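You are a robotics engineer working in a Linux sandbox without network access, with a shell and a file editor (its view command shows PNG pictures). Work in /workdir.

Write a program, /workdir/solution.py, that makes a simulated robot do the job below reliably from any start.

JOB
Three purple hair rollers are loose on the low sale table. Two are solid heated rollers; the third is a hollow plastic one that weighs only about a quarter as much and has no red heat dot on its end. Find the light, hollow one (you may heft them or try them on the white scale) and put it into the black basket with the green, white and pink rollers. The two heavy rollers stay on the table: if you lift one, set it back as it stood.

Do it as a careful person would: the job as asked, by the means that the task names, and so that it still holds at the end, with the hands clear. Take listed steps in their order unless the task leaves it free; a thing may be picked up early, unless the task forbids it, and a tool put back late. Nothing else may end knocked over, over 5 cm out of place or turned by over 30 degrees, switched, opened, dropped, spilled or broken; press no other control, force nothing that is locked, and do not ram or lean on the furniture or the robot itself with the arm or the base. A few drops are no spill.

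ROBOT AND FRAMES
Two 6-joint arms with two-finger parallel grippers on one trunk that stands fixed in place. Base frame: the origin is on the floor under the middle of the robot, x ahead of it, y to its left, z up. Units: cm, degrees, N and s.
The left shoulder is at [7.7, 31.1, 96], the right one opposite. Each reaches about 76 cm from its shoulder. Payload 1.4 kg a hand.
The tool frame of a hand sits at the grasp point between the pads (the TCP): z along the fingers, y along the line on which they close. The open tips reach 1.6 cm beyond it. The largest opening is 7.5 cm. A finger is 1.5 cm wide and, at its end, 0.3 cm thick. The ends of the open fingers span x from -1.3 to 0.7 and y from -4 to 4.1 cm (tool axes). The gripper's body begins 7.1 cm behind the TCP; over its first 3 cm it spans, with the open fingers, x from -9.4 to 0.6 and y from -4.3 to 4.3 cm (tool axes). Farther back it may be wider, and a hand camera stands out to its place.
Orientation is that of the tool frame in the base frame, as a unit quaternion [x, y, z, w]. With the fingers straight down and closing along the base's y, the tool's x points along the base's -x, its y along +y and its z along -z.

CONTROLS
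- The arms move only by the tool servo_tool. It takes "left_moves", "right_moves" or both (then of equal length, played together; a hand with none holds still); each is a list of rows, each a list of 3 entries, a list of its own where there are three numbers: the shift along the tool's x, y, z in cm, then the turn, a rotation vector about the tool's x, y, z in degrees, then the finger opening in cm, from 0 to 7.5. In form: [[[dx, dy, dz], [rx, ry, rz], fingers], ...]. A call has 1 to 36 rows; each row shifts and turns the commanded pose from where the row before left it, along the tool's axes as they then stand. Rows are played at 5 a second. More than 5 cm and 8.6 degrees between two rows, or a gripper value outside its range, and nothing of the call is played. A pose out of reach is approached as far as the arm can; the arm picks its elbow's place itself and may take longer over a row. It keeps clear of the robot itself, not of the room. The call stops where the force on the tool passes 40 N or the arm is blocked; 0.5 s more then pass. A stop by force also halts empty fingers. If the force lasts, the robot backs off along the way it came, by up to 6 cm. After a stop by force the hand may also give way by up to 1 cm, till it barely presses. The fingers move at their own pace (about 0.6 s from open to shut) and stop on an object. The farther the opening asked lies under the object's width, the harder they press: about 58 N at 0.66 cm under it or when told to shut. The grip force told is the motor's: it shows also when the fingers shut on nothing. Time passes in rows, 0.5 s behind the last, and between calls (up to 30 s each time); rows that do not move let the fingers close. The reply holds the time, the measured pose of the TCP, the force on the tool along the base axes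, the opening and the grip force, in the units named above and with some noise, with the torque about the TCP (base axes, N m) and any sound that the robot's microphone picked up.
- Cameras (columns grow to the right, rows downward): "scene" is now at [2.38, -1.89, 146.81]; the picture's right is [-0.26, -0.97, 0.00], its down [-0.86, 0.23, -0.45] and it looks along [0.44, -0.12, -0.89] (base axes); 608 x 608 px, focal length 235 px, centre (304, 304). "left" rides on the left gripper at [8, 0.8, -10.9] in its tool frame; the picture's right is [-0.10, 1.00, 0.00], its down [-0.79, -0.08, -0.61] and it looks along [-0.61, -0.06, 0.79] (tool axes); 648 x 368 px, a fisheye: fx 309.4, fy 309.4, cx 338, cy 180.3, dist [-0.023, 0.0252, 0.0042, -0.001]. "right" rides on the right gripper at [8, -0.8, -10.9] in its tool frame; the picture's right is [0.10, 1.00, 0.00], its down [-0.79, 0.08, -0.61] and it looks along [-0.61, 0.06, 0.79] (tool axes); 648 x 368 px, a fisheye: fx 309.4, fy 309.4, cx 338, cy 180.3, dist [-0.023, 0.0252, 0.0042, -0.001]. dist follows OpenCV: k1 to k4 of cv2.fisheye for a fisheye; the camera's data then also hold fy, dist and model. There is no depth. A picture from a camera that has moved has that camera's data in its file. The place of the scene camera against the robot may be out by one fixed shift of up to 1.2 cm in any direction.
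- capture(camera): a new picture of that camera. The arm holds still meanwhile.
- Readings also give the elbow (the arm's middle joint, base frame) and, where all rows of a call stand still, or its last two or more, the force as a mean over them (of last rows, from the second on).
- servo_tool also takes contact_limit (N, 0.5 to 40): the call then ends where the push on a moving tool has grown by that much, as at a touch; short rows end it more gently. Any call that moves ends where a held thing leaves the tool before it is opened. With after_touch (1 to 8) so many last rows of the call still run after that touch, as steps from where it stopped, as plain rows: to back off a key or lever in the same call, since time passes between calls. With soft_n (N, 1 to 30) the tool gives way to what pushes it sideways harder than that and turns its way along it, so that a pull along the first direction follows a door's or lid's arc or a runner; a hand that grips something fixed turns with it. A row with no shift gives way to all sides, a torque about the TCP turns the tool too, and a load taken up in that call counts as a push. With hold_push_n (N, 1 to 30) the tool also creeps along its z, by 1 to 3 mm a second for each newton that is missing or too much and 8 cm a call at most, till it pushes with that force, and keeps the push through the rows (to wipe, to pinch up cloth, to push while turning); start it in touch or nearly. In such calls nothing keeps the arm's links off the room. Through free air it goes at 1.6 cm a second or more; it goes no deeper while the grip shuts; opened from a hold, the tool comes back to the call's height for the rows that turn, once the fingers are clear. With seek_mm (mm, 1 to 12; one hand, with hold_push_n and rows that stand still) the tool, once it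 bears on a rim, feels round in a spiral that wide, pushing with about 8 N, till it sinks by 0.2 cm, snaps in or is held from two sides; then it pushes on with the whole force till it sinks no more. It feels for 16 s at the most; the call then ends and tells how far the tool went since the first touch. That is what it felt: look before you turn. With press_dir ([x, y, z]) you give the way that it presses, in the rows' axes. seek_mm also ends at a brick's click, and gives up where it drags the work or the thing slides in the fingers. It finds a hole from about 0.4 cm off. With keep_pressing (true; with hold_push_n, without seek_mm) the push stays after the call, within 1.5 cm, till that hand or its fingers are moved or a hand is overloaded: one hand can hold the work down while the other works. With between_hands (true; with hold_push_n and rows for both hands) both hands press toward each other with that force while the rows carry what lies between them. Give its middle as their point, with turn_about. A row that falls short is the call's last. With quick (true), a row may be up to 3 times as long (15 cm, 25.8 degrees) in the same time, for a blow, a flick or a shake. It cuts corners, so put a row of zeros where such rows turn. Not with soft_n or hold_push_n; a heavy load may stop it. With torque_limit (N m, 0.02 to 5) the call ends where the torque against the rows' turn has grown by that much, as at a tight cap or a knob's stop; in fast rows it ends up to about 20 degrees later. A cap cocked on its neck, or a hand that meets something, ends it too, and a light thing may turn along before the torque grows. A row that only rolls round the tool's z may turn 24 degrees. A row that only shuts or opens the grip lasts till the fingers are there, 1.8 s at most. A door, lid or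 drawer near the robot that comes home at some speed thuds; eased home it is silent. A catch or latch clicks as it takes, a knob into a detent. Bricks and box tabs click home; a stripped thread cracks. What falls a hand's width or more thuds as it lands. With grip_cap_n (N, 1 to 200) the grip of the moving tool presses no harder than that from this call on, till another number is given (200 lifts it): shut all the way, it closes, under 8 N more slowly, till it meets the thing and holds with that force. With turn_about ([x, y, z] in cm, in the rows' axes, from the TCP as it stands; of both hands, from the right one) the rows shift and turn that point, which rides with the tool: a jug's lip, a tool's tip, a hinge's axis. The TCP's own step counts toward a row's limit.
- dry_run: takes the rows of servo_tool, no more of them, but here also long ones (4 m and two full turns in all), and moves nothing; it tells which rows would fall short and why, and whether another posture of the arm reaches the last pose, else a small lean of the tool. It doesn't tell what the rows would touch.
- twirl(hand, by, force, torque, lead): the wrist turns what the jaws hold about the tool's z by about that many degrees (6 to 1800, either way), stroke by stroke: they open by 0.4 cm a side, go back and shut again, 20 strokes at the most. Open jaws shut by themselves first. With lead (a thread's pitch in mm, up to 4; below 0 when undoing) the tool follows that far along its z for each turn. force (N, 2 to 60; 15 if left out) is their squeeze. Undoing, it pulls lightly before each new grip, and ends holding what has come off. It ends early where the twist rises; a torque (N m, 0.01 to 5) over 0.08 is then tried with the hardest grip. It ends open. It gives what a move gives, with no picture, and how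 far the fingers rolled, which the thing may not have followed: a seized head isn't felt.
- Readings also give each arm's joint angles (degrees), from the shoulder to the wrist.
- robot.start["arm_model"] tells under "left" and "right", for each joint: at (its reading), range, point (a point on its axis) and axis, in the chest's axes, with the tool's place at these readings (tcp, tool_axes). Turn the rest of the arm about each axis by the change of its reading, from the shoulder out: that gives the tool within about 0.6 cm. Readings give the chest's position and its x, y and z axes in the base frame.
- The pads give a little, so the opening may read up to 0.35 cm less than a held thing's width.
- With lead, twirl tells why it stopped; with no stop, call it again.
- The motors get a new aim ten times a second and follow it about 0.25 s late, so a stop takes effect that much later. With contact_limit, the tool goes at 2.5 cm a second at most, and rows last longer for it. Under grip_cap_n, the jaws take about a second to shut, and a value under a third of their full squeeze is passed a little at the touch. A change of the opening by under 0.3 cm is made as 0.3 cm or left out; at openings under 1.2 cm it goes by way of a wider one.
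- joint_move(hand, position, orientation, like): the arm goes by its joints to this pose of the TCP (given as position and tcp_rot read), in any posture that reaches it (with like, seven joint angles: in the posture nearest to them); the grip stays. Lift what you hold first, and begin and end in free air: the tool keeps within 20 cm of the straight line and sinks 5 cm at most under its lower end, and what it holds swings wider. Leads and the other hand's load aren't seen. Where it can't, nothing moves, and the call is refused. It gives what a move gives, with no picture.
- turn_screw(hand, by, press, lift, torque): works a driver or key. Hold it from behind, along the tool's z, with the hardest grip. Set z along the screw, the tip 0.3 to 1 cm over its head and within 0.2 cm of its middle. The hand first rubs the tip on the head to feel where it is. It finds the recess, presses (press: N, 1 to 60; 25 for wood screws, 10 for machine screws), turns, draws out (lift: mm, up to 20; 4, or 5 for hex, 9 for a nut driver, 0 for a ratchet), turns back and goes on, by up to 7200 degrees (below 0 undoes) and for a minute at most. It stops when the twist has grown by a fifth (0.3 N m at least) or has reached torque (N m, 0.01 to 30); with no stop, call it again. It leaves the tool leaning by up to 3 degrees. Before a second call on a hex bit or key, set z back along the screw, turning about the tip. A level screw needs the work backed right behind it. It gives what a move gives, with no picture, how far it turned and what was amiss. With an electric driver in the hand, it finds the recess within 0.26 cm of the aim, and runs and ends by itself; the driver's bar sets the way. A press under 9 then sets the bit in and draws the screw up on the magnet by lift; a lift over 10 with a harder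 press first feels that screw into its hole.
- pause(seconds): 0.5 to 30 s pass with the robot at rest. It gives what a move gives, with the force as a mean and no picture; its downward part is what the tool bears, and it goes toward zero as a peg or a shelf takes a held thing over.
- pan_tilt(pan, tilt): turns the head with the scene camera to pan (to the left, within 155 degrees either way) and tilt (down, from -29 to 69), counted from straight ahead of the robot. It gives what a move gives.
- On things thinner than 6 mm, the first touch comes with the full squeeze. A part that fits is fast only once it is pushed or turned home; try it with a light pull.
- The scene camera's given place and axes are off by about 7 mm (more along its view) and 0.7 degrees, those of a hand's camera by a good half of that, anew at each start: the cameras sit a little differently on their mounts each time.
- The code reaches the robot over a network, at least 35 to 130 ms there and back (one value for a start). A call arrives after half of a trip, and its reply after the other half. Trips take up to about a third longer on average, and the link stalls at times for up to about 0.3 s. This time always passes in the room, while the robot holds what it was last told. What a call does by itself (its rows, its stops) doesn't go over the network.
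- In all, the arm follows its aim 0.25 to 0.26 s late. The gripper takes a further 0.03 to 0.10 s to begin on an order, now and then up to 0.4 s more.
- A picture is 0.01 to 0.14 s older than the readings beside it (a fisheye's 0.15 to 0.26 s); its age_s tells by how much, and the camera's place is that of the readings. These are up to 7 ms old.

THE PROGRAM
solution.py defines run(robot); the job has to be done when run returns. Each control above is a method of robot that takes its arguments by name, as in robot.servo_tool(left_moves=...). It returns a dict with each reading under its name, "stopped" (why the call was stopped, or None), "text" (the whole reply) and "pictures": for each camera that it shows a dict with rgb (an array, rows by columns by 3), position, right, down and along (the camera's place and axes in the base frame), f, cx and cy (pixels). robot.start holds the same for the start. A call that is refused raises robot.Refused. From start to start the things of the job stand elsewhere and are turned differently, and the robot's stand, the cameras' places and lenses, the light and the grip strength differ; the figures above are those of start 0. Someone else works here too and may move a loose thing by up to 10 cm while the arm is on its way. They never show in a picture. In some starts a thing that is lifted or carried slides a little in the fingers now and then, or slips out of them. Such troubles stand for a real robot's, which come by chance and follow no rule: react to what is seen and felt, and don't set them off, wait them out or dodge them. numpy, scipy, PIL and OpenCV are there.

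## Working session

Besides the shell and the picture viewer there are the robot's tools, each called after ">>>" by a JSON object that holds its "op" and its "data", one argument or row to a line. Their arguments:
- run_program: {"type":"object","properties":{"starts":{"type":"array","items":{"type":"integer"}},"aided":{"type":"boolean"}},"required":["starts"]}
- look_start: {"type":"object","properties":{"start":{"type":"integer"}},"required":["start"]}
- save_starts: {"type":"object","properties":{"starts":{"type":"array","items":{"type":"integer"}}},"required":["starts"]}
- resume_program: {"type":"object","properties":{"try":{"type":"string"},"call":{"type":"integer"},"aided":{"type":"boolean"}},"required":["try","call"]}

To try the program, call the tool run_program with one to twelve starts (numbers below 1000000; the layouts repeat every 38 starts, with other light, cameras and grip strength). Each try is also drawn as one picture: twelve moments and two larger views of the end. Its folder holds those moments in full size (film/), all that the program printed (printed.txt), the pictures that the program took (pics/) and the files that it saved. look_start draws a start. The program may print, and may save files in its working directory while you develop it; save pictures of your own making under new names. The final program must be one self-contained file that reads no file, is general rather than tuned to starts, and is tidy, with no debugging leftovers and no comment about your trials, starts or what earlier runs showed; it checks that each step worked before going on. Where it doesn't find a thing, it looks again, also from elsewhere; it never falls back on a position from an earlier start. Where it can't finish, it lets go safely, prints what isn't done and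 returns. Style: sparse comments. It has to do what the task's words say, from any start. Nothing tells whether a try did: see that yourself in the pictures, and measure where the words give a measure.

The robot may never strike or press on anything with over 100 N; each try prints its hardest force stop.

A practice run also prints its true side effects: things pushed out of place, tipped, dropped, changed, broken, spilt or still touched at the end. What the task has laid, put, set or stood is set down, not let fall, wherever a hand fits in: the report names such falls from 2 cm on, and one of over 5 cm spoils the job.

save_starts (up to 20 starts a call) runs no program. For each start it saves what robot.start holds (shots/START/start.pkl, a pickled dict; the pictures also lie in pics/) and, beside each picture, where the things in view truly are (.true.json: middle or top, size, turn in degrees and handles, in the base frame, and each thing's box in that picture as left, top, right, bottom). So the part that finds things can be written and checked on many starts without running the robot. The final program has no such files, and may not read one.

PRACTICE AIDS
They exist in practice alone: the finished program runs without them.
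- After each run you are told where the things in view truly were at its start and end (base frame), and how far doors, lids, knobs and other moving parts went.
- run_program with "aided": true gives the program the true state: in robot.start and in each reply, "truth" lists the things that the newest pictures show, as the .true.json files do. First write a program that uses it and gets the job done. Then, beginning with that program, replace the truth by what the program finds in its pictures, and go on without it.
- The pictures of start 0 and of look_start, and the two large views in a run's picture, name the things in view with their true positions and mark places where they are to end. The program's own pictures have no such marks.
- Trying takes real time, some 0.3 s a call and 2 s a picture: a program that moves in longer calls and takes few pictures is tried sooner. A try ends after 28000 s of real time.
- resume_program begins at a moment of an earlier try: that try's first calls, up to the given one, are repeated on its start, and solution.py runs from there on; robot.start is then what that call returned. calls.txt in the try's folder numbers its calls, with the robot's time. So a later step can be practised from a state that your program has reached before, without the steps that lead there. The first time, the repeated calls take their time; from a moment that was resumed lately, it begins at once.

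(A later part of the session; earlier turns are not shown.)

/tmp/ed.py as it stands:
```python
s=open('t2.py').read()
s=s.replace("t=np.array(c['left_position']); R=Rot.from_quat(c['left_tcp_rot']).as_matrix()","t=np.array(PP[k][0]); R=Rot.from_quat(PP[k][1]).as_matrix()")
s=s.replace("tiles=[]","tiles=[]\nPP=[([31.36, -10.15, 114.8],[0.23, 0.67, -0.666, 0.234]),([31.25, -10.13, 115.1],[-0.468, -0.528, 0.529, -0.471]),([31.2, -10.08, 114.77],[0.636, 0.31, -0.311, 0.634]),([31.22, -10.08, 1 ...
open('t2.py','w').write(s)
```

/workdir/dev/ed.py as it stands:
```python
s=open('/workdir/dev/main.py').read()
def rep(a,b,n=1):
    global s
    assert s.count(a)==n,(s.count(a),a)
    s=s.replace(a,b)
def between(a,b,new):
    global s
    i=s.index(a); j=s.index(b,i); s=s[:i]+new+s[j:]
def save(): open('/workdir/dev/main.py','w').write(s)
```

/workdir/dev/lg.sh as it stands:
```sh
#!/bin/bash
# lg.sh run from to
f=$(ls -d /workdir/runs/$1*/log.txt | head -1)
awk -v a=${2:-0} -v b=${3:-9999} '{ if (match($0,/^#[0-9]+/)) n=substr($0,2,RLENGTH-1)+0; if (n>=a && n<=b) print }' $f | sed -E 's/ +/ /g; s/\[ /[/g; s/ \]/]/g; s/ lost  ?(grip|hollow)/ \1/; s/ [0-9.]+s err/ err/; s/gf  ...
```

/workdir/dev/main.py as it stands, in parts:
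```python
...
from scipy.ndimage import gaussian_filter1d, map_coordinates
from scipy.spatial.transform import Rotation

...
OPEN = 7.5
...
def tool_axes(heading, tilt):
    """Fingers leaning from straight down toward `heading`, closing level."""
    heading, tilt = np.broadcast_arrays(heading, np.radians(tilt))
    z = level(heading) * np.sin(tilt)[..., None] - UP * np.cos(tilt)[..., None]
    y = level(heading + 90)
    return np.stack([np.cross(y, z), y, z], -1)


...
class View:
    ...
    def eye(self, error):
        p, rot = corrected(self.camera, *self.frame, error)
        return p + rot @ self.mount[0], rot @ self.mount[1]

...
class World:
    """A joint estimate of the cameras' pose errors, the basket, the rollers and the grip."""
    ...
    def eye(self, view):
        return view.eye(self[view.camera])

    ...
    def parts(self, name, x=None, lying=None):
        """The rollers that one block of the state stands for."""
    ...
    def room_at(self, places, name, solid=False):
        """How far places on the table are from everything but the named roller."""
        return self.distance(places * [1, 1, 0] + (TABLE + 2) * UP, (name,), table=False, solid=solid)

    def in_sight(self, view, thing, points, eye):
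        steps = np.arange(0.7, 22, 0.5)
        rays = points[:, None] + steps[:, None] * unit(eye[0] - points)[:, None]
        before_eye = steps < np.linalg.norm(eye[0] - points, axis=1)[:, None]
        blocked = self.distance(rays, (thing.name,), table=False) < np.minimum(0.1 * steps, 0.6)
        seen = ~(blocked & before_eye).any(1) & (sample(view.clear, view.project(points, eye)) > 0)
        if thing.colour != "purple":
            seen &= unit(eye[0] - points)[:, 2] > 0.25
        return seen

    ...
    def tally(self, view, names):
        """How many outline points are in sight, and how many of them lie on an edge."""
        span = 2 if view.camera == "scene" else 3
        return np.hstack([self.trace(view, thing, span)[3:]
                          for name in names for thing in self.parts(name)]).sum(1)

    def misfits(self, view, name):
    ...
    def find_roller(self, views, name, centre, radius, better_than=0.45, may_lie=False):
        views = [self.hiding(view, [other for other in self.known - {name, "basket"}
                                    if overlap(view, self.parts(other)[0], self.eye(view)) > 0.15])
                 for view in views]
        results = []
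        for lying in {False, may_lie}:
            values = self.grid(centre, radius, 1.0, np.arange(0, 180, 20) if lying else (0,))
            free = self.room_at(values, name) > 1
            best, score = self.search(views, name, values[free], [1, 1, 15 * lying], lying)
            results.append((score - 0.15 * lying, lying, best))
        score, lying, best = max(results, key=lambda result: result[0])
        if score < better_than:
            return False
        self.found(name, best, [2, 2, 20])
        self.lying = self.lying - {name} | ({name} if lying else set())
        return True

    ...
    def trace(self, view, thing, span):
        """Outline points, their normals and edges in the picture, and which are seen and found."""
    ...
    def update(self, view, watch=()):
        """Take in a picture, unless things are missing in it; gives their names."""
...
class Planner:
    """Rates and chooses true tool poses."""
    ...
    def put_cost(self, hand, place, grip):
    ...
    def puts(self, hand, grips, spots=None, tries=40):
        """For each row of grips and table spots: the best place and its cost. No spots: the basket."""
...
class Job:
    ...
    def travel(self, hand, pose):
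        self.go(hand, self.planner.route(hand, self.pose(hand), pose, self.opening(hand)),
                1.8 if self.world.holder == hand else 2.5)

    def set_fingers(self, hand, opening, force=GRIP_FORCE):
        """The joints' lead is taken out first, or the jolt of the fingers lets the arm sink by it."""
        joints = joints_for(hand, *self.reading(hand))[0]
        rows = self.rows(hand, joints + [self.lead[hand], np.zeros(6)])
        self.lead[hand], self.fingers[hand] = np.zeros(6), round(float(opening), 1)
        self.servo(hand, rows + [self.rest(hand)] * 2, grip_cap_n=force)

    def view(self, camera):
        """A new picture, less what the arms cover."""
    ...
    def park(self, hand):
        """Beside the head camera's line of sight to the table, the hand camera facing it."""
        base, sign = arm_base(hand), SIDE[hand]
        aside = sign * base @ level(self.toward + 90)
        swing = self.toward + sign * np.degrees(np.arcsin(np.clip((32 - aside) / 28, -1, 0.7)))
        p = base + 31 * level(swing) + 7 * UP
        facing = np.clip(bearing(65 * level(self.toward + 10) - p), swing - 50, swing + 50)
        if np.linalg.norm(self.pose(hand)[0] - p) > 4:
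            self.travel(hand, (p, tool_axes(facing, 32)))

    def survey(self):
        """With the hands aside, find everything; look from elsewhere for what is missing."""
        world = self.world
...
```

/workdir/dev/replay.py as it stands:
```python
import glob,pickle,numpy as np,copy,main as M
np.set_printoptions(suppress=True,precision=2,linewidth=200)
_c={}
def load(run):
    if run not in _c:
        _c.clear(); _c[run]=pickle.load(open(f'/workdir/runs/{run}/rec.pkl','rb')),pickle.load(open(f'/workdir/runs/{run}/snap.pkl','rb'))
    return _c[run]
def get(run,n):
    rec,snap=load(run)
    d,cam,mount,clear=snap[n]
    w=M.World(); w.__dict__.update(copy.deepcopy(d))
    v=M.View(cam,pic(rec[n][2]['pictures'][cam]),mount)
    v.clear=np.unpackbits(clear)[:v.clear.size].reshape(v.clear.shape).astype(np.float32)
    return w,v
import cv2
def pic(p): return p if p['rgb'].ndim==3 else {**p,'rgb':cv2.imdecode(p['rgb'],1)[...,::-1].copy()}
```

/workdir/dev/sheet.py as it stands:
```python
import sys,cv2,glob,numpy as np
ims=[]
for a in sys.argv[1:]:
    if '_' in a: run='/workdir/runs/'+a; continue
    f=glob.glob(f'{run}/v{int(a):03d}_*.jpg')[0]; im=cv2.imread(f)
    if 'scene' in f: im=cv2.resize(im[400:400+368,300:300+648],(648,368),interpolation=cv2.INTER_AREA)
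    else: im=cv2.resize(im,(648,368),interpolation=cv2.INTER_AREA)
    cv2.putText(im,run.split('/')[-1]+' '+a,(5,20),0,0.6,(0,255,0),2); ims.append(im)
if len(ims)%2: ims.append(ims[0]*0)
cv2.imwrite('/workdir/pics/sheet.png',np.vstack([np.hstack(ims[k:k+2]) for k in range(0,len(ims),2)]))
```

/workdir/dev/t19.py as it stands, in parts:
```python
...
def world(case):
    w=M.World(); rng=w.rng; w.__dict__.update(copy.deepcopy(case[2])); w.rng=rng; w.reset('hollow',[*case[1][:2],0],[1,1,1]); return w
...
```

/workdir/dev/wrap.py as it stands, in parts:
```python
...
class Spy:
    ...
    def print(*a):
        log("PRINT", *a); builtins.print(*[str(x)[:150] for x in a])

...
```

View /workdir/pics/sheet.png

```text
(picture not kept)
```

```bash
cd /workdir/dev; W=200 ./lg.sh 023_start14 30 90 | grep -v "idle\|see scene\|   fit " | cut -c1-170
```

```text
#31 t=59.2 left 6 rows -> [73.28, 2.82, 75.9] op 7.51 F [0.4, 1.0, 0.7]  miss [-0.02 -0.14 -0.] 0.6 gap 1.24 slack 0.47 | fit hollow 35/38 |
#32 see left err [-1.17 -0.6 -0.15 -0.47 -0.68 0.79] hollow [73.06 1.72 73.2] off [-0.64 -0.98 0.] tilt 0 basket off [-0.64 -0.95 -0.49] fit hollow 0/0 |
#35 t=63.7 left 3 rows -> [73.35, 2.94, 75.95] op 4.24 F [0.4, 0.5, 0.7] 
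#36 t=65.9 left 8 rows -> [73.24, 3.09, 78.29] op 4.24 F [7.5, -2.9, -2.8]  miss [-0.11 0.15 -0.46] 0.6 gap 3.18 slack 1.04 |
> put left fit grip 26/30 |
< measure_grip 0.0s [2.11 0.12 1.99 66.18 -0.16]
#37 see left err [-1.22 -0.65 -0.17 -0.39 -0.8 0.74] lost off [-0.66 -0.85 0.03] tilt 1 basket off [-0.64 -0.95 -0.5]
< place 0.4s [18.32 -19.54 -18.99 0. -2.67] cost 1.37
< route 0.0s [72.03 2.25 79.] [72.03 2.25 84.] [46.12 6.62 84.] [46.12 6.62 79.] [46.12 6.62 78.87]
#38 t=71.3 left 21 rows -> [48.94, 7.15, 84.18] op 4.24 F [4.2, -2.0, -2.2] 
PRINT PRACTICE DROP at [47.7 6.3 84.1]
#39 t=72.5 left 3 rows -> [47.67, 7.33, 84.22] op 6.02 F [3.2, -0.6, -2.3] heard: thud
#40 t=77.3 left 3 rows -> [47.68, 7.33, 84.39] op 0.0 F [1.9, -0.1, -0.7] 
PRINT Trying again: the roller slipped out of the fingers
> back_off
#41 t=78.8 left 5 rows -> [47.64, 7.24, 86.73] op 0.0 F [2.6, -1.7, -2.7]  miss [-0.04 -0.09 0.9] 1.0 gap 3.24 slack 3.82 |
> survey
< route 0.0s [36.72 34.15 103.]
#42 t=83.6 left 21 rows -> [37.51, 34.9, 102.67] op 0.0 F [-2.4, -2.0, -3.1]  miss [-0.2 -0.04 -0.42] 0.6 gap 20.94 slack 2.34 | fit basket 137/137 |
< identify True -0.155 0.723 0.145 fit basket 136/137 |
< plan 8.9s right cost 0.63 grip [0.66 0. 1.35 26. 0.] heading 26 op 7.5
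> pick
#46 t=96.1 right 3 rows -> [37.06, -30.37, 102.81] op 7.51 F [0.8, -0.2, 0.6] 
< route 0.0s [42.76 5.35 82.5]
#47 t=101.7 right 25 rows -> [43.68, 7.07, 83.52] op 7.51 F [-4.3, -4.4, -0.3]  miss [0.21 -0.1 0.13] 0.3 gap 3.02 slack 5.65 | fit hollow 32/36 |
#48 see right err [1.32 -1.69 -0.42 3.94 0.45 -2.21] hollow [45.82 6.83 73.2] off [-0.48 -0.67 0.] tilt 0 basket off [-0.59 -0.9 -0.14] fit hollow 18/18 |
#51 t=105.2 right 11 rows -> [44.18, 9.1, 79.06] op 7.51 F [-4.9, -5.3, 1.2]  miss [-0.06 0.02 -0.05] 0.2 gap 3.04 slack 6.18 | fit hollow 31/38 |
#52 see right err [1.34 -1.74 -0.51 3.81 0.29 -2.22] hollow [45.81 6.81 73.2] off [-0.49 -0.69 0.] tilt 0 basket off [-0.55 -0.9 -0.25] fit hollow 12/15 |
#55 t=108.0 right 7 rows -> [45.07, 9.61, 76.95] op 7.51 F [-3.6, -3.7, 0.6]  miss [0.03 0.06 0.06] 0.5 gap 3.15 slack 5.73 | fit hollow 30/38 |
#56 see right err [1.28 -1.63 -0.51 3.7 0.38 -2.18] hollow [45.86 6.75 73.2] off [-0.44 -0.75 0.] tilt 0 basket off [-0.53 -0.86 -0.29] fit hollow 10/10 |
#59 t=110.5 right 6 rows -> [45.66, 9.5, 75.59] op 7.51 F [-8.4, -9.3, 2.6]  miss [0.04 -0.07 -0.06] 0.5 gap 2.98 slack 5.13 | fit hollow 30/38 |
#60 see right err [1.21 -1.68 -0.5 3.72 0.3 -2.1] hollow [45.86 6.78 73.2] off [-0.44 -0.72 0.] tilt 0 basket off [-0.54 -0.86 -0.45] fit hollow 8/9 |
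#63 t=114.6 right 3 rows -> [45.71, 9.51, 75.67] op 4.29 F [-0.7, -0.8, -0.8] 
#64 t=116.8 right 8 rows -> [45.5, 9.41, 78.23] op 4.29 F [4.5, 5.0, -2.3]  miss [-0.2 -0.1 -0.27] 0.6 gap 3.06 slack 5.53 |
> put right fit grip 19/19 |
< measure_grip 0.0s [0.68 0.33 1.27 25.91 -0.05]
#65 see right err [1.2 -1.67 -0.5 3.72 0.27 -2.03] lost off [-0.61 -0.67 0.11] tilt 1 basket off [-0.57 -0.84 -0.57]
< place 0.4s [2.84 -0.04 -1.36 0. 0.] cost 0.40
< route 0.0s [45.66 6.56 78.] [45.66 6.56 83.] [45.66 6.56 88.] [62.04 -13.65 88.] [62.04 -13.65 83.74]
#66 t=125.1 right 33 rows -> [62.29, -11.34, 84.73] op 4.29 F [-9.4, -3.9, 0.2]  miss [0.03 0.05 -0.1] 0.8 gap 3.94 slack 2.61 | fit grip 27/29 |
< measure_grip 0.0s [0.69 0.34 1.27 25.85 0.08] fit basket 49/50 |
#67 see right err [0.44 -1.33 -0.66 4.01 0.97 -2.19] lost off [-0.61 -0.74 -0.01] tilt 5 basket off [-0.47 -0.87 -0.41] fit basket 26/29 |
#70 t=127.6 right 6 rows -> [63.33, -12.11, 83.74] op 4.29 F [-7.9, -2.6, 0.2]  miss [0.04 -0.15 0.21] 0.4 gap 3.57 slack 1.91 | fit grip 24/29 |
< measure_grip 0.0s [0.69 0.34 1.27 25.87 0.12] fit basket 45/47 |
#71 see right err [0.24 -1.32 -0.8 4.14 1.04 -2.43] lost off [-0.53 -0.93 -0.06] tilt 4 basket off [-0.41 -0.99 -0.19] fit basket 30/35 |
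#74 t=131.2 right 10 rows -> [63.55, -11.95, 80.03] op 4.29 F [-14.2, -4.8, 0.5]  miss [-0.02 0.11 0.19] 0.4 gap 2.40 slack 1.35 | fit grip 19/26 |
< measure_grip 0.0s [0.7 0.35 1.26 25.75 0.2] fit basket 45/47 |
#75 see right err [0.2 -1.28 -0.75 4.32 1.19 -2.37] lost off [-0.34 -0.89 0.14] tilt 2 basket off [-0.48 -0.93 -0.08] fit basket 15/18 |
#78 t=134.8 right 8 rows -> [64.0, -12.01, 77.35] op 4.29 F [5.7, 2.2, -0.2]  miss [0.32 0.08 -0.14] 0.6 gap 1.60 slack 1.09 |
< measure_grip 0.0s [0.7 0.35 1.26 25.72 0.2] fit basket 4/22 |
#79 see right err [0.18 -1.26 -0.75 4.33 1.2 -2.35] lost ['basket'] off [-0.24 -0.92 0.17] tilt 1
PRINT Trying again: not where it was: basket
> back_off
#80 t=138.6 right 15 rows -> [63.72, -12.06, 86.39] op 4.29 F [3.4, 1.0, -2.1]  miss [-0.23 -0.05 -0.26] 1.0 gap 3.26 slack 1.45 |
> survey
#84 pan_tilt {'pan': 2.9, 'tilt': 52}
#88 pan_tilt {'pan': -17.1, 'tilt': 52}
< route 0.0s [37. -30.35 103.]
#89 t=149.0 right 29 rows -> [38.32, -29.3, 104.06] op 4.29 F [2.3, -1.4, -0.5]  miss [-0.13 0.08 -0.1] 1.0 gap 21.24 slack 2.56 |
```

View /workdir/runs/023_start14/film.png

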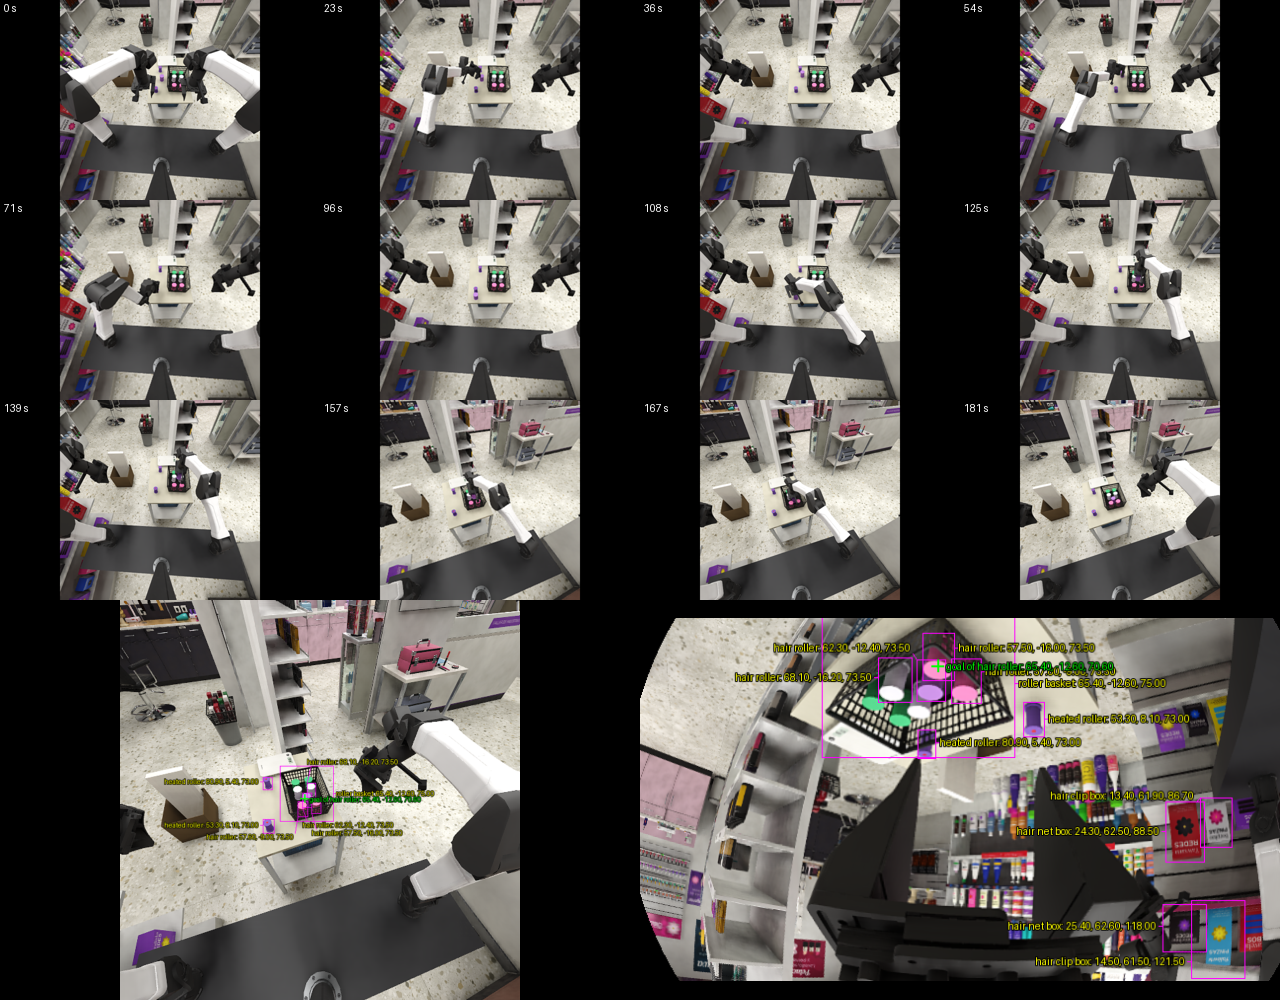

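```bash
cd /workdir/dev; cat > t36.py <<'E'
import replay as R, sys, numpy as np
for run in sys.argv[1:]:
    rec,snap=R.load(run); last={}
    for n,(name,kw,r) in enumerate(rec):
        ts=[t for t in r.get('truth') or [] if t['name'] in('heated roller','roller basket','hair roller')]
        for t in ts:
            c=np.array(t['centre']); L=last.setdefault(t['name'],[])
            d=[np.linalg.norm(c-x) for x in L]
            if d and min(d)<2:
                k=int(np.argmin(d))
                if d[k]>0.05 and (t['name']!='hair roller'): print(run,n,t['name'],L[k],'->',c)
                L[k]=c
            else: L.append(c)
E
python t36.py 023_start14 023_start5 023_start3; W=200 ./lg.sh 023_start14 5 31 | grep -v "idle\|see scene\|   fit " | cut -c1-170
```

```text
023_start14 39 heated roller [53.8  7.9 73. ] -> [53.3  8.1 73. ]

< identify True -0.071 0.684 0.209 fit basket 137/137 |
< plan 6.4s left cost 1.72 grip [1.29 0. 0.77 59. 0.] heading -50 op 7.5
> pick
#6 t=17.2 left 3 rows -> [36.63, 34.14, 102.67] op 7.51 F [-0.8, -0.1, -1.8] 
< route 0.0s [63.52 7.13 82.5]
#7 t=23.1 left 26 rows -> [64.22, 7.13, 82.65] op 7.51 F [-0.9, 0.4, 0.5]  miss [0.29 -0.05 0.64] 0.5 gap 3.45 slack 5.89 | fit hollow 25/25 |
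#8 see left err [-0.96 -0.5 -0.01 -0.3 -0.31 0.92] hollow [67.85 2.02 73.2] off [-0.45 -1.08 0.] tilt 0 basket off [-0.59 -1. -0.68] fit hollow 21/22 |
#11 t=27.1 left 13 rows -> [66.65, 4.96, 78.16] op 7.51 F [-6.9, 2.1, 1.8]  miss [-0.11 0.05 0.05] 0.3 gap 3.54 slack 4.14 | presence hollow absent |
#12 see left err [-0.91 -0.48 0.01 -0.21 -0.45 0.97] lost ['hollow'] basket off [-0.61 -0.98 -0.65]
PRINT Trying again: not where it was: hollow
> back_off
#13 t=29.9 left 10 rows -> [66.7, 5.03, 82.86] op 7.51 F [5.2, -1.7, -1.8]  miss [0.04 0.07 -0.35] 0.5 gap 3.30 slack 4.71 |
> survey
< route 0.0s [36.72 34.15 103.]
#14 t=35.9 left 27 rows -> [37.31, 34.79, 103.08] op 7.51 F [0.8, 0.2, -2.0]  miss [-0.17 0.11 0.14] 1.0 gap 21.47 slack 2.42 | fit basket 137/137 |
< identify True -0.064 0.672 0.258 fit basket 137/137 |
< plan 4.7s left cost 3.22 grip [2.07 -0. 2.12 65. 0.] heading -31 op 7.5
> pick
#18 t=44.2 left 3 rows -> [37.33, 34.71, 102.98] op 7.51 F [-3.0, -1.2, -2.5] 
< route 0.0s [67.32 5.1 82.31]
#19 t=50.4 left 28 rows -> [67.88, 5.59, 81.33] op 7.51 F [-5.9, 1.9, 2.1]  miss [-0.09 0.28 -0.39] 0.9 gap 3.00 slack 5.61 | fit hollow 28/28 |
#20 see left err [-1.08 -0.49 -0.03 -0.45 -0.68 0.9] hollow [73.16 1.68 73.2] off [-0.54 -1.02 0.] tilt 0 basket off [-0.64 -0.97 -0.54] fit hollow 2/3 |
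< adjust [0.8 1.12] cost 0.61 -> 0.49
#23 t=53.6 left 9 rows -> [70.77, 4.29, 79.74] op 7.51 F [-3.1, 2.4, 1.4]  miss [0.27 -0.13 0.4] 0.7 gap 2.70 slack 3.89 | fit hollow 28/28 |
#24 see left err [-1.09 -0.54 -0.16 -0.58 -0.69 0.83] hollow [73.17 1.69 73.2] off [-0.53 -1.01 0.] tilt 0 basket off [-0.64 -0.95 -0.53] fit hollow 0/0 |
#27 t=56.7 left 9 rows -> [72.14, 3.45, 76.96] op 7.51 F [-8.2, 2.7, 2.8]  miss [-0.18 -0.01 -0.16] 0.4 gap 1.90 slack 2.02 | fit hollow 38/38 |
#28 see left err [-1.17 -0.57 -0.11 -0.51 -0.66 0.81] hollow [73.1 1.71 73.2] off [-0.6 -0.99 0.] tilt 0 basket off [-0.64 -0.95 -0.51] fit hollow 0/0 |
#31 t=59.2 left 6 rows -> [73.28, 2.82, 75.9] op 7.51 F [0.4, 1.0, 0.7]  miss [-0.02 -0.14 -0.] 0.6 gap 1.24 slack 0.47 | fit hollow 35/38 |
```

```bash
cd /workdir/dev; python sheet.py 022_start107 12 16 20 22 25 21 023_start14 79 75; cat > t37.py <<'E'
import replay as R, main as M, numpy as np, sys
rec,snap=R.load('022_start107')
for n in sorted(snap):
    w=M.World(); w.__dict__.update(snap[n][0])
    if n<60: print(n,snap[n][1],w['heated1'][:2]-w['basket'][:2],w['heated2'][:2]-w['basket'][:2],w['basket'])
E
python t37.py
```

```text
3 scene [ 4.59 22.23] [24.98 20.36] [ 60.59 -12.25 356.43]
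4 left [ 5.16 22.26] [24.91 20.35] [ 60.54 -12.15 357.08]
5 right [ 5.31 22.38] [25.25 20.43] [ 60.31 -11.93 356.91]
8 left [ 5.22 22.39] [25.28 20.45] [ 60.48 -11.73 356.79]
9 scene [ 5.22 22.43] [25.32 20.48] [ 60.5  -11.72 356.78]
10 right [ 5.31 22.4 ] [25.17 20.41] [ 60.49 -11.7  356.84]
12 left [ 5.26 22.38] [25.2  20.39] [ 60.51 -11.7  356.78]
13 scene [ 5.25 22.44] [25.23 20.44] [ 60.52 -11.69 356.8 ]
14 right [ 5.31 22.4 ] [25.1  20.47] [ 60.51 -11.68 356.86]
16 left [ 5.26 22.38] [25.16 20.44] [ 60.52 -11.68 356.79]
17 scene [ 5.06 22.2 ] [25.18 20.41] [ 60.5  -11.7  356.74]
18 right [ 5.18 22.29] [25.05 20.38] [ 60.48 -11.69 356.78]
20 left [ 5.15 22.27] [25.1  20.35] [ 60.5  -11.69 356.72]
21 scene [ 4.85 21.99] [25.12 20.32] [ 60.47 -11.71 356.65]
22 right [ 4.98 22.19] [25.04 20.32] [ 60.45 -11.7  356.69]
25 left [ 4.99 22.17] [25.1  20.29] [ 60.46 -11.71 356.64]
27 left [ 5.16 22.32] [25.1  20.29] [ 60.46 -11.71 356.63]
28 scene [ 5.19 22.33] [25.12 20.27] [ 60.44 -11.71 356.58]
29 right [ 5.04 22.4 ] [25.21 20.33] [ 60.42 -11.7  356.63]
31 left [ 5.08 22.39] [25.23 20.32] [ 60.43 -11.7  356.59]
32 scene [ 5.15 22.47] [25.24 20.31] [ 60.43 -11.7  356.58]
33 right [ 5.07 22.45] [25.29 20.34] [ 60.42 -11.7  356.6 ]
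35 left [ 5.11 22.43] [25.3  20.34] [ 60.42 -11.7  356.55]
36 scene [ 5.13 22.43] [25.3  20.34] [ 60.42 -11.7  356.54]
37 right [ 5.07 22.46] [25.34 20.35] [ 60.41 -11.7  356.58]
41 scene [ 5.11 22.43] [25.35 20.35] [ 60.42 -11.7  356.53]
42 left [ 5.24 22.53] [25.45 20.37] [ 60.4  -11.66 356.57]
43 right [ 5.34 22.6 ] [25.63 20.47] [ 60.39 -11.68 356.66]
46 right [ 5.3  22.62] [25.56 20.52] [ 60.4  -11.66 356.6 ]
47 scene [ 5.31 22.76] [25.52 20.62] [ 60.47 -11.68 356.69]
48 left [ 5.31 22.75] [25.52 20.62] [ 60.48 -11.67 356.7 ]
50 right [ 5.28 22.7 ] [25.55 20.62] [ 60.47 -11.68 356.69]
53 scene [ 5.28 22.7 ] [25.55 20.62] [ 60.47 -11.68 356.69]
54 left [ 5.25 22.62] [25.47 20.59] [ 60.45 -11.66 356.87]
55 right [ 5.32 22.66] [25.56 20.63] [ 60.42 -11.67 356.88]
58 left [ 5.21 22.69] [25.49 20.69] [ 60.47 -11.67 356.88]
59 scene [ 5.17 22.73] [25.45 20.76] [ 60.52 -11.67 357.04]
```

View /workdir/pics/sheet.png

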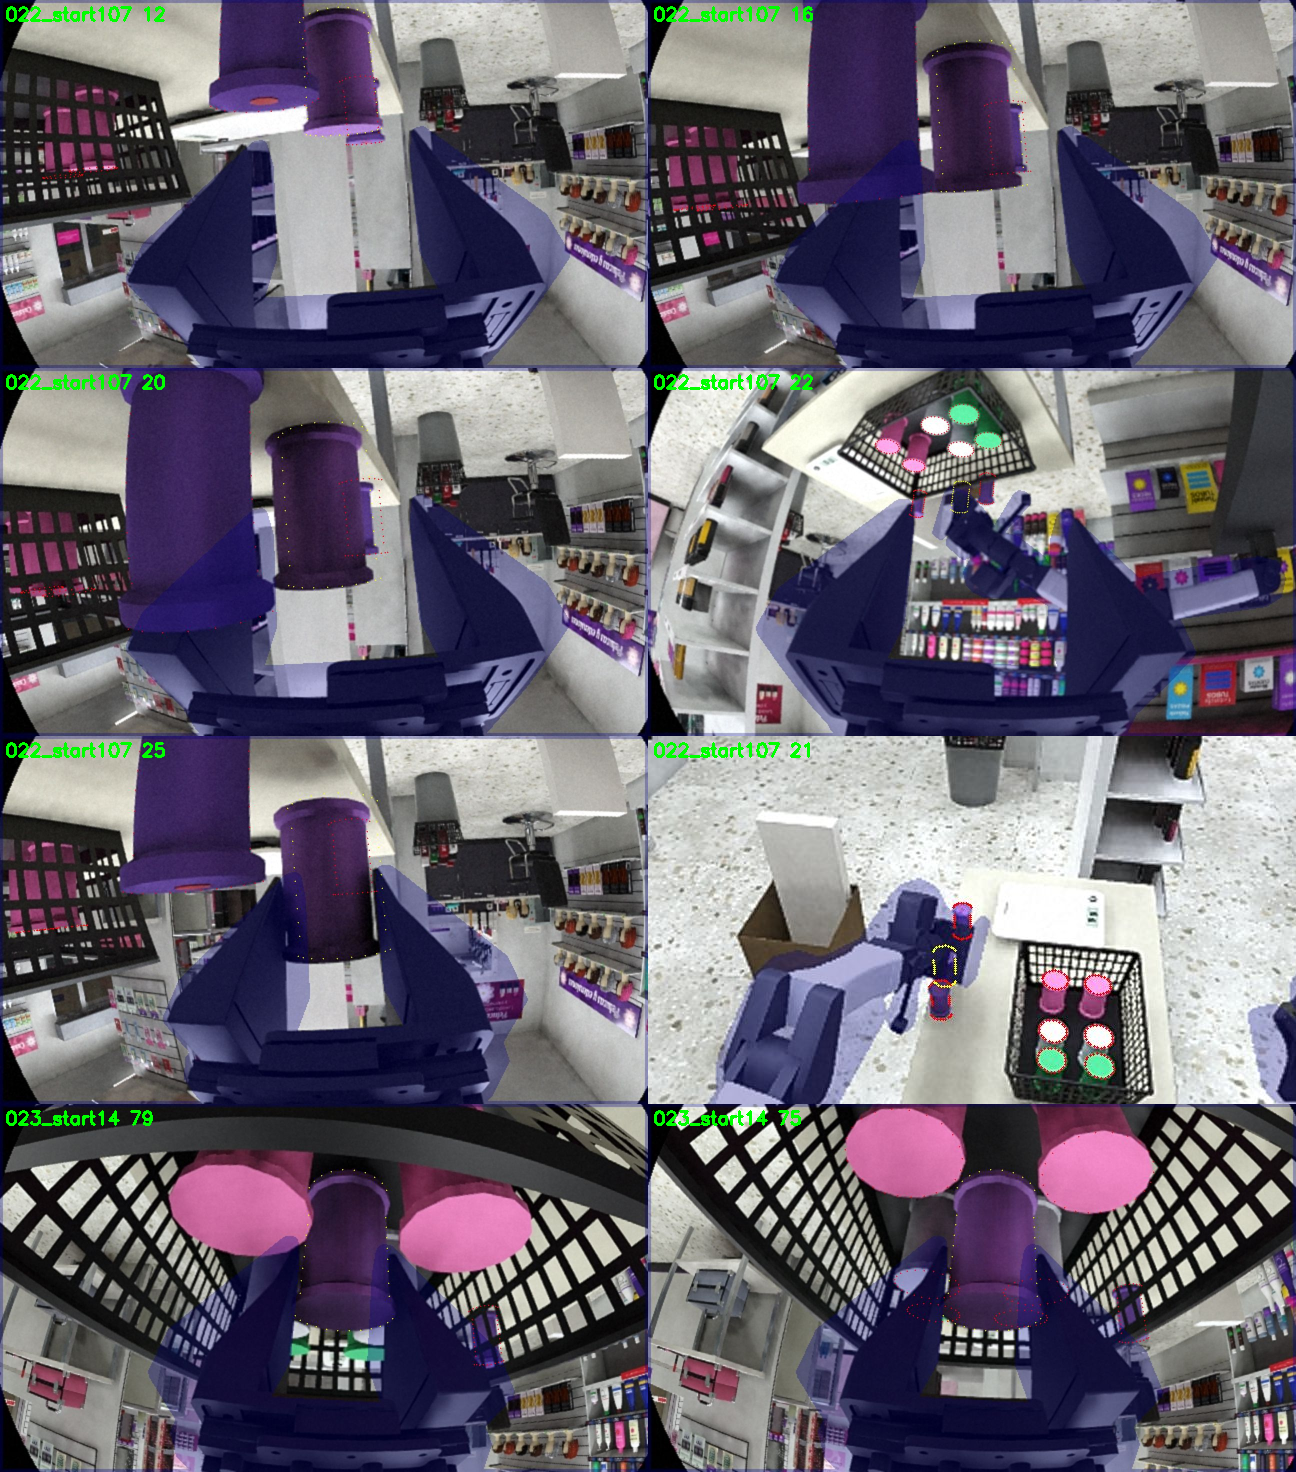

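```bash
cd /workdir/dev; cat > e2.py <<'E'
from ed import *
rep('''        span = 2 if view.camera == "scene" else 3
        return np.hstack([self.trace(view, thing, span)[3:]
                          for name in names for thing in self.parts(name)]).sum(1)
''','''        counts = np.zeros(2, int)
        for thing in (thing for name in names for thing in self.parts(name)):
            pixels_per_cm = view.picture["f"] / np.linalg.norm(thing.centre - self.eye(view)[0])
            span = 2 if view.camera == "scene" else int(np.clip(0.2 * pixels_per_cm, 3, 10))
            counts += np.sum(self.trace(view, thing, span)[3:], 1)
        return counts
''')
rep('''            free = self.room_at(values, name) > 1
''','''            free = (self.room_at(values, name) > 1) & self.near_table(values)
            if not free.any():
                return False
''')
rep('''    def in_sight(self, view, thing, points, eye):''','''    def near_table(self, places):
        return not self.table or cKDTree(self.table[0][:, :2]).query(places[:, :2])[0] < 16

    def in_sight(self, view, thing, points, eye):''')
rep('''from scipy.spatial.transform''','''from scipy.spatial import cKDTree
from scipy.spatial.transform''')
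rep('''            self.travel(hand, (p, tool_axes(facing, 32)))
''','''            self.travel(hand, (p, tool_axes(facing, 32)))
        if self.fingers[hand] == 0 and hand != self.world.holder:
            self.set_fingers(hand, OPEN)
''')
save()
E
python e2.py
cat > exp_lie.py <<'E'

_place = Planner.place
_adj = Planner.adjusted_put
_D = {"n": 0}
def _pl(self, hand, basket):
    _D["n"] += 1
    if _D["n"] > 1: return _place(self, hand, basket)
    grip = self.world["grip"]
    spots, inset = self.world.table
    ok = (self.world.room_at(spots, "hollow") > 5.5) & (inset > 7)
    places, costs = self.puts(hand, grip, spots[ok], 24)
    places[:, 4] = -42
    costs = self.put_cost(hand, places, grip) + np.random.default_rng(1).uniform(0, 0.6, len(places))
    print("PRACTICE: lay it down")
    return places[costs.argmin()], 1.0
Planner.place = _pl
Planner.adjusted_put = lambda self, hand, place: (place, 1.0) if _D["n"] == 1 else _adj(self, hand, place)
E
cat main.py wrap.py exp_lie.py > ../solution.py; sed -i 's/lost=w.absent(v,.hollow.) or w.misfits(v,.hollow.)/lost=w.absent(v,"hollow") or w.misfits(v,"hollow") or w.strayed(v,"hollow")/' t33.py; python t33.py '02[0-2]*' | grep LOST
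```

```text
020_start43 11 right fit 2/14 spill 0.20 here 0.00 else 0.52 [9. 7.] LOST
020_start48 8 scene fit 0/14 spill 0.00 here -0.44 else 0.00 [4. 2.] LOST
021_start58 8 left fit 0/28 spill 0.00 here -0.56 else 0.69 [5. 4.] LOST
021_start63 8 left fit 0/38 spill 0.00 here -0.75 else 1.00 [-2. -8.] LOST
022_start102 12 left fit 0/40 spill 0.30 here -0.38 else 0.69 [0. 5.] LOST
022_start103 12 left fit 15/40 spill 0.40 here 0.09 else 0.42 [-8.  0.] LOST
022_start103 13 scene fit 0/9 spill 0.10 here -0.13 else 0.83 [-8.  1.] LOST
022_start103 14 right fit 0/0 spill 0.00 here -0.12 else 0.44 [-9.  0.] LOST
022_start103 16 left fit 11/38 spill 0.70 here 0.01 else 0.68 [-5. -2.] LOST
022_start103 17 scene fit 0/9 spill 0.10 here -0.13 else 0.84 [-8.  1.] LOST
022_start103 18 right fit 0/0 spill 0.00 here -0.12 else 0.43 [-9.  0.] LOST
022_start103 21 scene fit 0/6 spill 0.10 here -0.06 else 0.62 [-8.  1.] LOST
022_start103 22 right fit 0/0 spill 0.00 here -0.12 else 0.43 [-9.  0.] LOST
022_start107 50 right fit 0/38 spill 0.00 here -1.00 else 0.25 [ 6. -5.] LOST
022_start108 12 left fit 0/38 spill 0.00 here -0.94 else 0.88 [-3. -5.] LOST
```

>>> {"op": "run_program", "data": {
  "starts": [1,2,9,21,26,28],
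  "aided": true
}}

```text
start 1: the program ran to its end; ended at 130 s after 105 calls; force stops 0; side effects: none; picture: runs/024_start1/film.png
truly, at the start (base frame, cm): hair roller middle [70.9, 17.9, 73.2], turned 110.0 degrees; roller basket middle [69.4, -6.2, 75.0], turned -103.0 degrees; heated roller middle [63.3, 20.6, 73.0], turned 3.0 degrees; heated roller middle [80.5, 20.7, 73.0], turned -125.0 degrees; hair roller middle [64.2, -13.1, 73.5], turned -103.0 degrees; hair roller middle [66.6, -2.8, 73.5], turned -103.0 degrees
truly, at the end (base frame, cm): hair roller middle [66.5, -8.4, 72.5], turned 40.0 degrees; roller basket middle [68.3, -6.1, 75.0], turned -106.0 degrees; heated roller middle [63.3, 20.6, 73.0], turned 3.0 degrees; heated roller middle [80.5, 20.7, 73.0], turned -125.0 degrees; hair net box middle [20.4, 66.8, 88.5], turned 4.0 degrees; hair net box middle [21.5, 66.9, 118.0], turned 8.0 degrees
PRACTICE: lay it down
Done: the hollow roller is in the basket.
calls 105 pictures 71 t 129.9

start 2: the program ran to its end; ended at 116 s after 79 calls; force stops 0; side effects: none; picture: runs/024_start2/film.png
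truly, at the start (base frame, cm): hair roller middle [69.3, 8.1, 73.2], turned 105.0 degrees; roller basket middle [68.0, -10.5, 75.0], turned 93.0 degrees; heated roller middle [64.0, 15.9, 73.0], turned -159.0 degrees; heated roller middle [81.5, 13.9, 73.0], turned -172.0 degrees; hair roller middle [64.6, -13.4, 73.5], turned 93.0 degrees; hair roller middle [65.0, -18.7, 73.5], turned 93.0 degrees; hair roller middle [64.0, -2.8, 73.5], turned 93.0 degrees
truly, at the end (base frame, cm): hair roller middle [67.6, -8.5, 73.5], turned 108.0 degrees; roller basket middle [68.0, -10.5, 75.0], turned 93.0 degrees; heated roller middle [64.0, 15.9, 73.0], turned -159.0 degrees; heated roller middle [81.5, 13.9, 73.0], turned -172.0 degrees; hair net box middle [33.9, 66.3, 88.5], turned 0.0 degrees; hair net box middle [35.0, 66.4, 118.0], turned 3.0 degrees; hair clip box middle [23.0, 65.9, 86.7], turned 3.0 degrees; hair clip box middle [24.1, 65.6, 121.5], turned 4.0 degrees; hair roller middle [65.0, -18.7, 73.5], turned 93.0 degrees
Trying again: not where it was: hollow
PRACTICE: lay it down
Trying again: the hand does not get to its aim
Done: the hollow roller is in the basket.
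calls 79 pictures 54 t 114.9

start 9: the program ran to its end; ended at 121 s after 93 calls; force stops 0; side effects: none; picture: runs/024_start9/film.png
truly, at the start (base frame, cm): hair roller middle [73.9, 16.0, 73.2], turned 179.0 degrees; roller basket middle [59.1, -6.5, 75.0], turned -3.0 degrees; heated roller middle [72.9, 10.1, 73.0], turned -81.0 degrees; heated roller middle [80.3, 12.8, 73.0], turned -71.0 degrees; hair roller middle [50.9, -9.6, 73.5], turned -3.0 degrees; hair roller middle [51.2, -2.6, 73.5], turned -3.0 degrees; hair roller middle [56.2, -9.9, 73.5], turned -3.0 degrees; hair roller middle [56.5, -2.9, 73.5], turned -3.0 degrees; hair roller middle [66.8, -10.4, 73.5], turned -3.0 degrees
truly, at the end (base frame, cm): hair roller middle [61.5, -6.3, 72.4], turned -158.0 degrees; roller basket middle [59.1, -6.5, 75.0], turned -3.0 degrees; heated roller middle [72.9, 10.1, 73.0], turned -81.0 degrees; heated roller middle [80.3, 12.8, 73.0], turned -71.0 degrees; hair roller middle [50.9, -9.6, 73.5], turned -3.0 degrees; hair net box middle [34.0, 69.9, 118.0], turned 0.0 degrees; hair net box middle [32.8, 69.9, 88.5], turned -3.0 degrees; hair roller middle [56.2, -9.9, 73.5], turned -3.0 degrees; hair clip box middle [23.0, 69.6, 121.5], turned 2.0 degrees; hair roller middle [51.2, -2.6, 73.5], turned -3.0 degrees; hair clip box middle [21.9, 69.9, 86.7], turned 0.0 degrees
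PRACTICE: lay it down
Done: the hollow roller is in the basket.
calls 93 pictures 62 t 121.0

start 21: the program ran to its end; ended at 154 s after 127 calls; force stops 0; side effects: none; picture: runs/024_start21/film.png
truly, at the start (base frame, cm): hair roller middle [66.2, 12.1, 73.2], turned 155.0 degrees; roller basket middle [64.0, -13.4, 75.0], turned 10.0 degrees; heated roller middle [58.6, 13.5, 73.0], turned 157.0 degrees; heated roller middle [80.1, 6.8, 73.0], turned -153.0 degrees; hair roller middle [55.5, -11.3, 73.5], turned 10.0 degrees; hair roller middle [56.7, -18.2, 73.5], turned 10.0 degrees; hair roller middle [60.7, -10.4, 73.5], turned 10.0 degrees; hair roller middle [61.9, -17.3, 73.5], turned 10.0 degrees
truly, at the end (base frame, cm): hair roller middle [67.4, -12.8, 73.5], turned 170.0 degrees; roller basket middle [64.0, -13.4, 75.0], turned 10.0 degrees; heated roller middle [58.6, 13.5, 73.0], turned 157.0 degrees; heated roller middle [80.1, 6.8, 73.0], turned -153.0 degrees; hair roller middle [56.7, -18.2, 73.5], turned 10.0 degrees; hair net box middle [37.9, 65.7, 88.5], turned -5.0 degrees; hair net box middle [39.1, 65.7, 118.0], turned -1.0 degrees; hair clip box middle [27.0, 66.1, 86.7], turned -2.0 degrees
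PRACTICE: lay it down
Trying again: the hand does not get to its aim
Done: the hollow roller is in the basket.
calls 127 pictures 87 t 153.5

start 26: the program ran to its end; ended at 151 s after 114 calls; force stops 0; side effects: none; picture: runs/024_start26/film.png
truly, at the start (base frame, cm): hair roller middle [63.8, 3.2, 73.2], turned -107.0 degrees; roller basket middle [64.2, -16.2, 75.0], turned 74.0 degrees; heated roller middle [70.5, 6.6, 73.0], turned -73.0 degrees; heated roller middle [77.9, 9.0, 73.0], turned 160.0 degrees; hair roller middle [58.7, -23.0, 73.5], turned 74.0 degrees; hair roller middle [60.1, -17.9, 73.5], turned 74.0 degrees; hair roller middle [62.9, -7.7, 73.5], turned 74.0 degrees
truly, at the end (base frame, cm): hair roller middle [64.8, -13.6, 73.5], turned -58.0 degrees; roller basket middle [64.2, -16.2, 75.0], turned 74.0 degrees; heated roller middle [70.5, 6.6, 73.0], turned -73.0 degrees; heated roller middle [77.9, 9.0, 73.0], turned 160.0 degrees; hair net box middle [40.6, 63.9, 88.5], turned -7.0 degrees; hair net box middle [41.7, 63.8, 118.0], turned -4.0 degrees; hair roller middle [58.7, -23.0, 73.5], turned 74.0 degrees
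PRACTICE: lay it down
Trying again: the hand does not get to its aim
Done: the hollow roller is in the basket.
calls 114 pictures 78 t 150.1

start 28: the program ran to its end; ended at 175 s after 126 calls; force stops 0; side effects: none; picture: runs/024_start28/film.png
truly, at the start (base frame, cm): hair roller middle [66.7, -47.7, 73.2], turned 78.0 degrees; roller basket middle [38.9, -56.1, 75.0], turned 83.0 degrees; heated roller middle [44.5, -30.9, 73.0], turned 108.0 degrees; heated roller middle [74.2, -57.6, 73.0], turned 19.0 degrees; hair roller middle [36.4, -47.8, 73.5], turned 83.0 degrees; hair roller middle [43.4, -48.7, 73.5], turned 83.0 degrees; hair roller middle [35.1, -58.3, 73.5], turned 83.0 degrees; hair roller middle [42.0, -59.2, 73.5], turned 83.0 degrees; hair roller middle [34.4, -63.6, 73.5], turned 83.0 degrees
truly, at the end (base frame, cm): hair roller middle [39.6, -53.4, 72.4], turned 83.0 degrees; roller basket middle [38.9, -56.1, 75.0], turned 83.0 degrees; heated roller middle [44.5, -30.9, 73.0], turned 108.0 degrees; heated roller middle [74.2, -57.6, 73.0], turned 19.0 degrees; hair roller middle [34.4, -63.6, 73.5], turned 83.0 degrees; hair roller middle [35.1, -58.3, 73.5], turned 83.0 degrees; hair roller middle [36.4, -47.8, 73.5], turned 83.0 degrees; hair roller middle [41.4, -64.5, 73.5], turned 83.0 degrees; hair roller middle [42.0, -59.2, 73.5], turned 83.0 degrees; hair clip box middle [64.7, 31.3, 86.7], turned -47.0 degrees; hair roller middle [43.4, -48.7, 73.5], turned 83.0 degrees; hair net box middle [72.0, 23.3, 88.5], turned -50.0 degrees; hair net box middle [72.8, 22.4, 118.0], turned -47.0 degrees
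truly, parts that move: dye scale tare button slides from 0 (shut) to 2 (open) mm: -0 at the start, -0 to -0 on the way, -0 at the end
PRACTICE: lay it down
Trying again: not where it was: basket
Done: the hollow roller is in the basket.
calls 126 pictures 85 t 174.4
```

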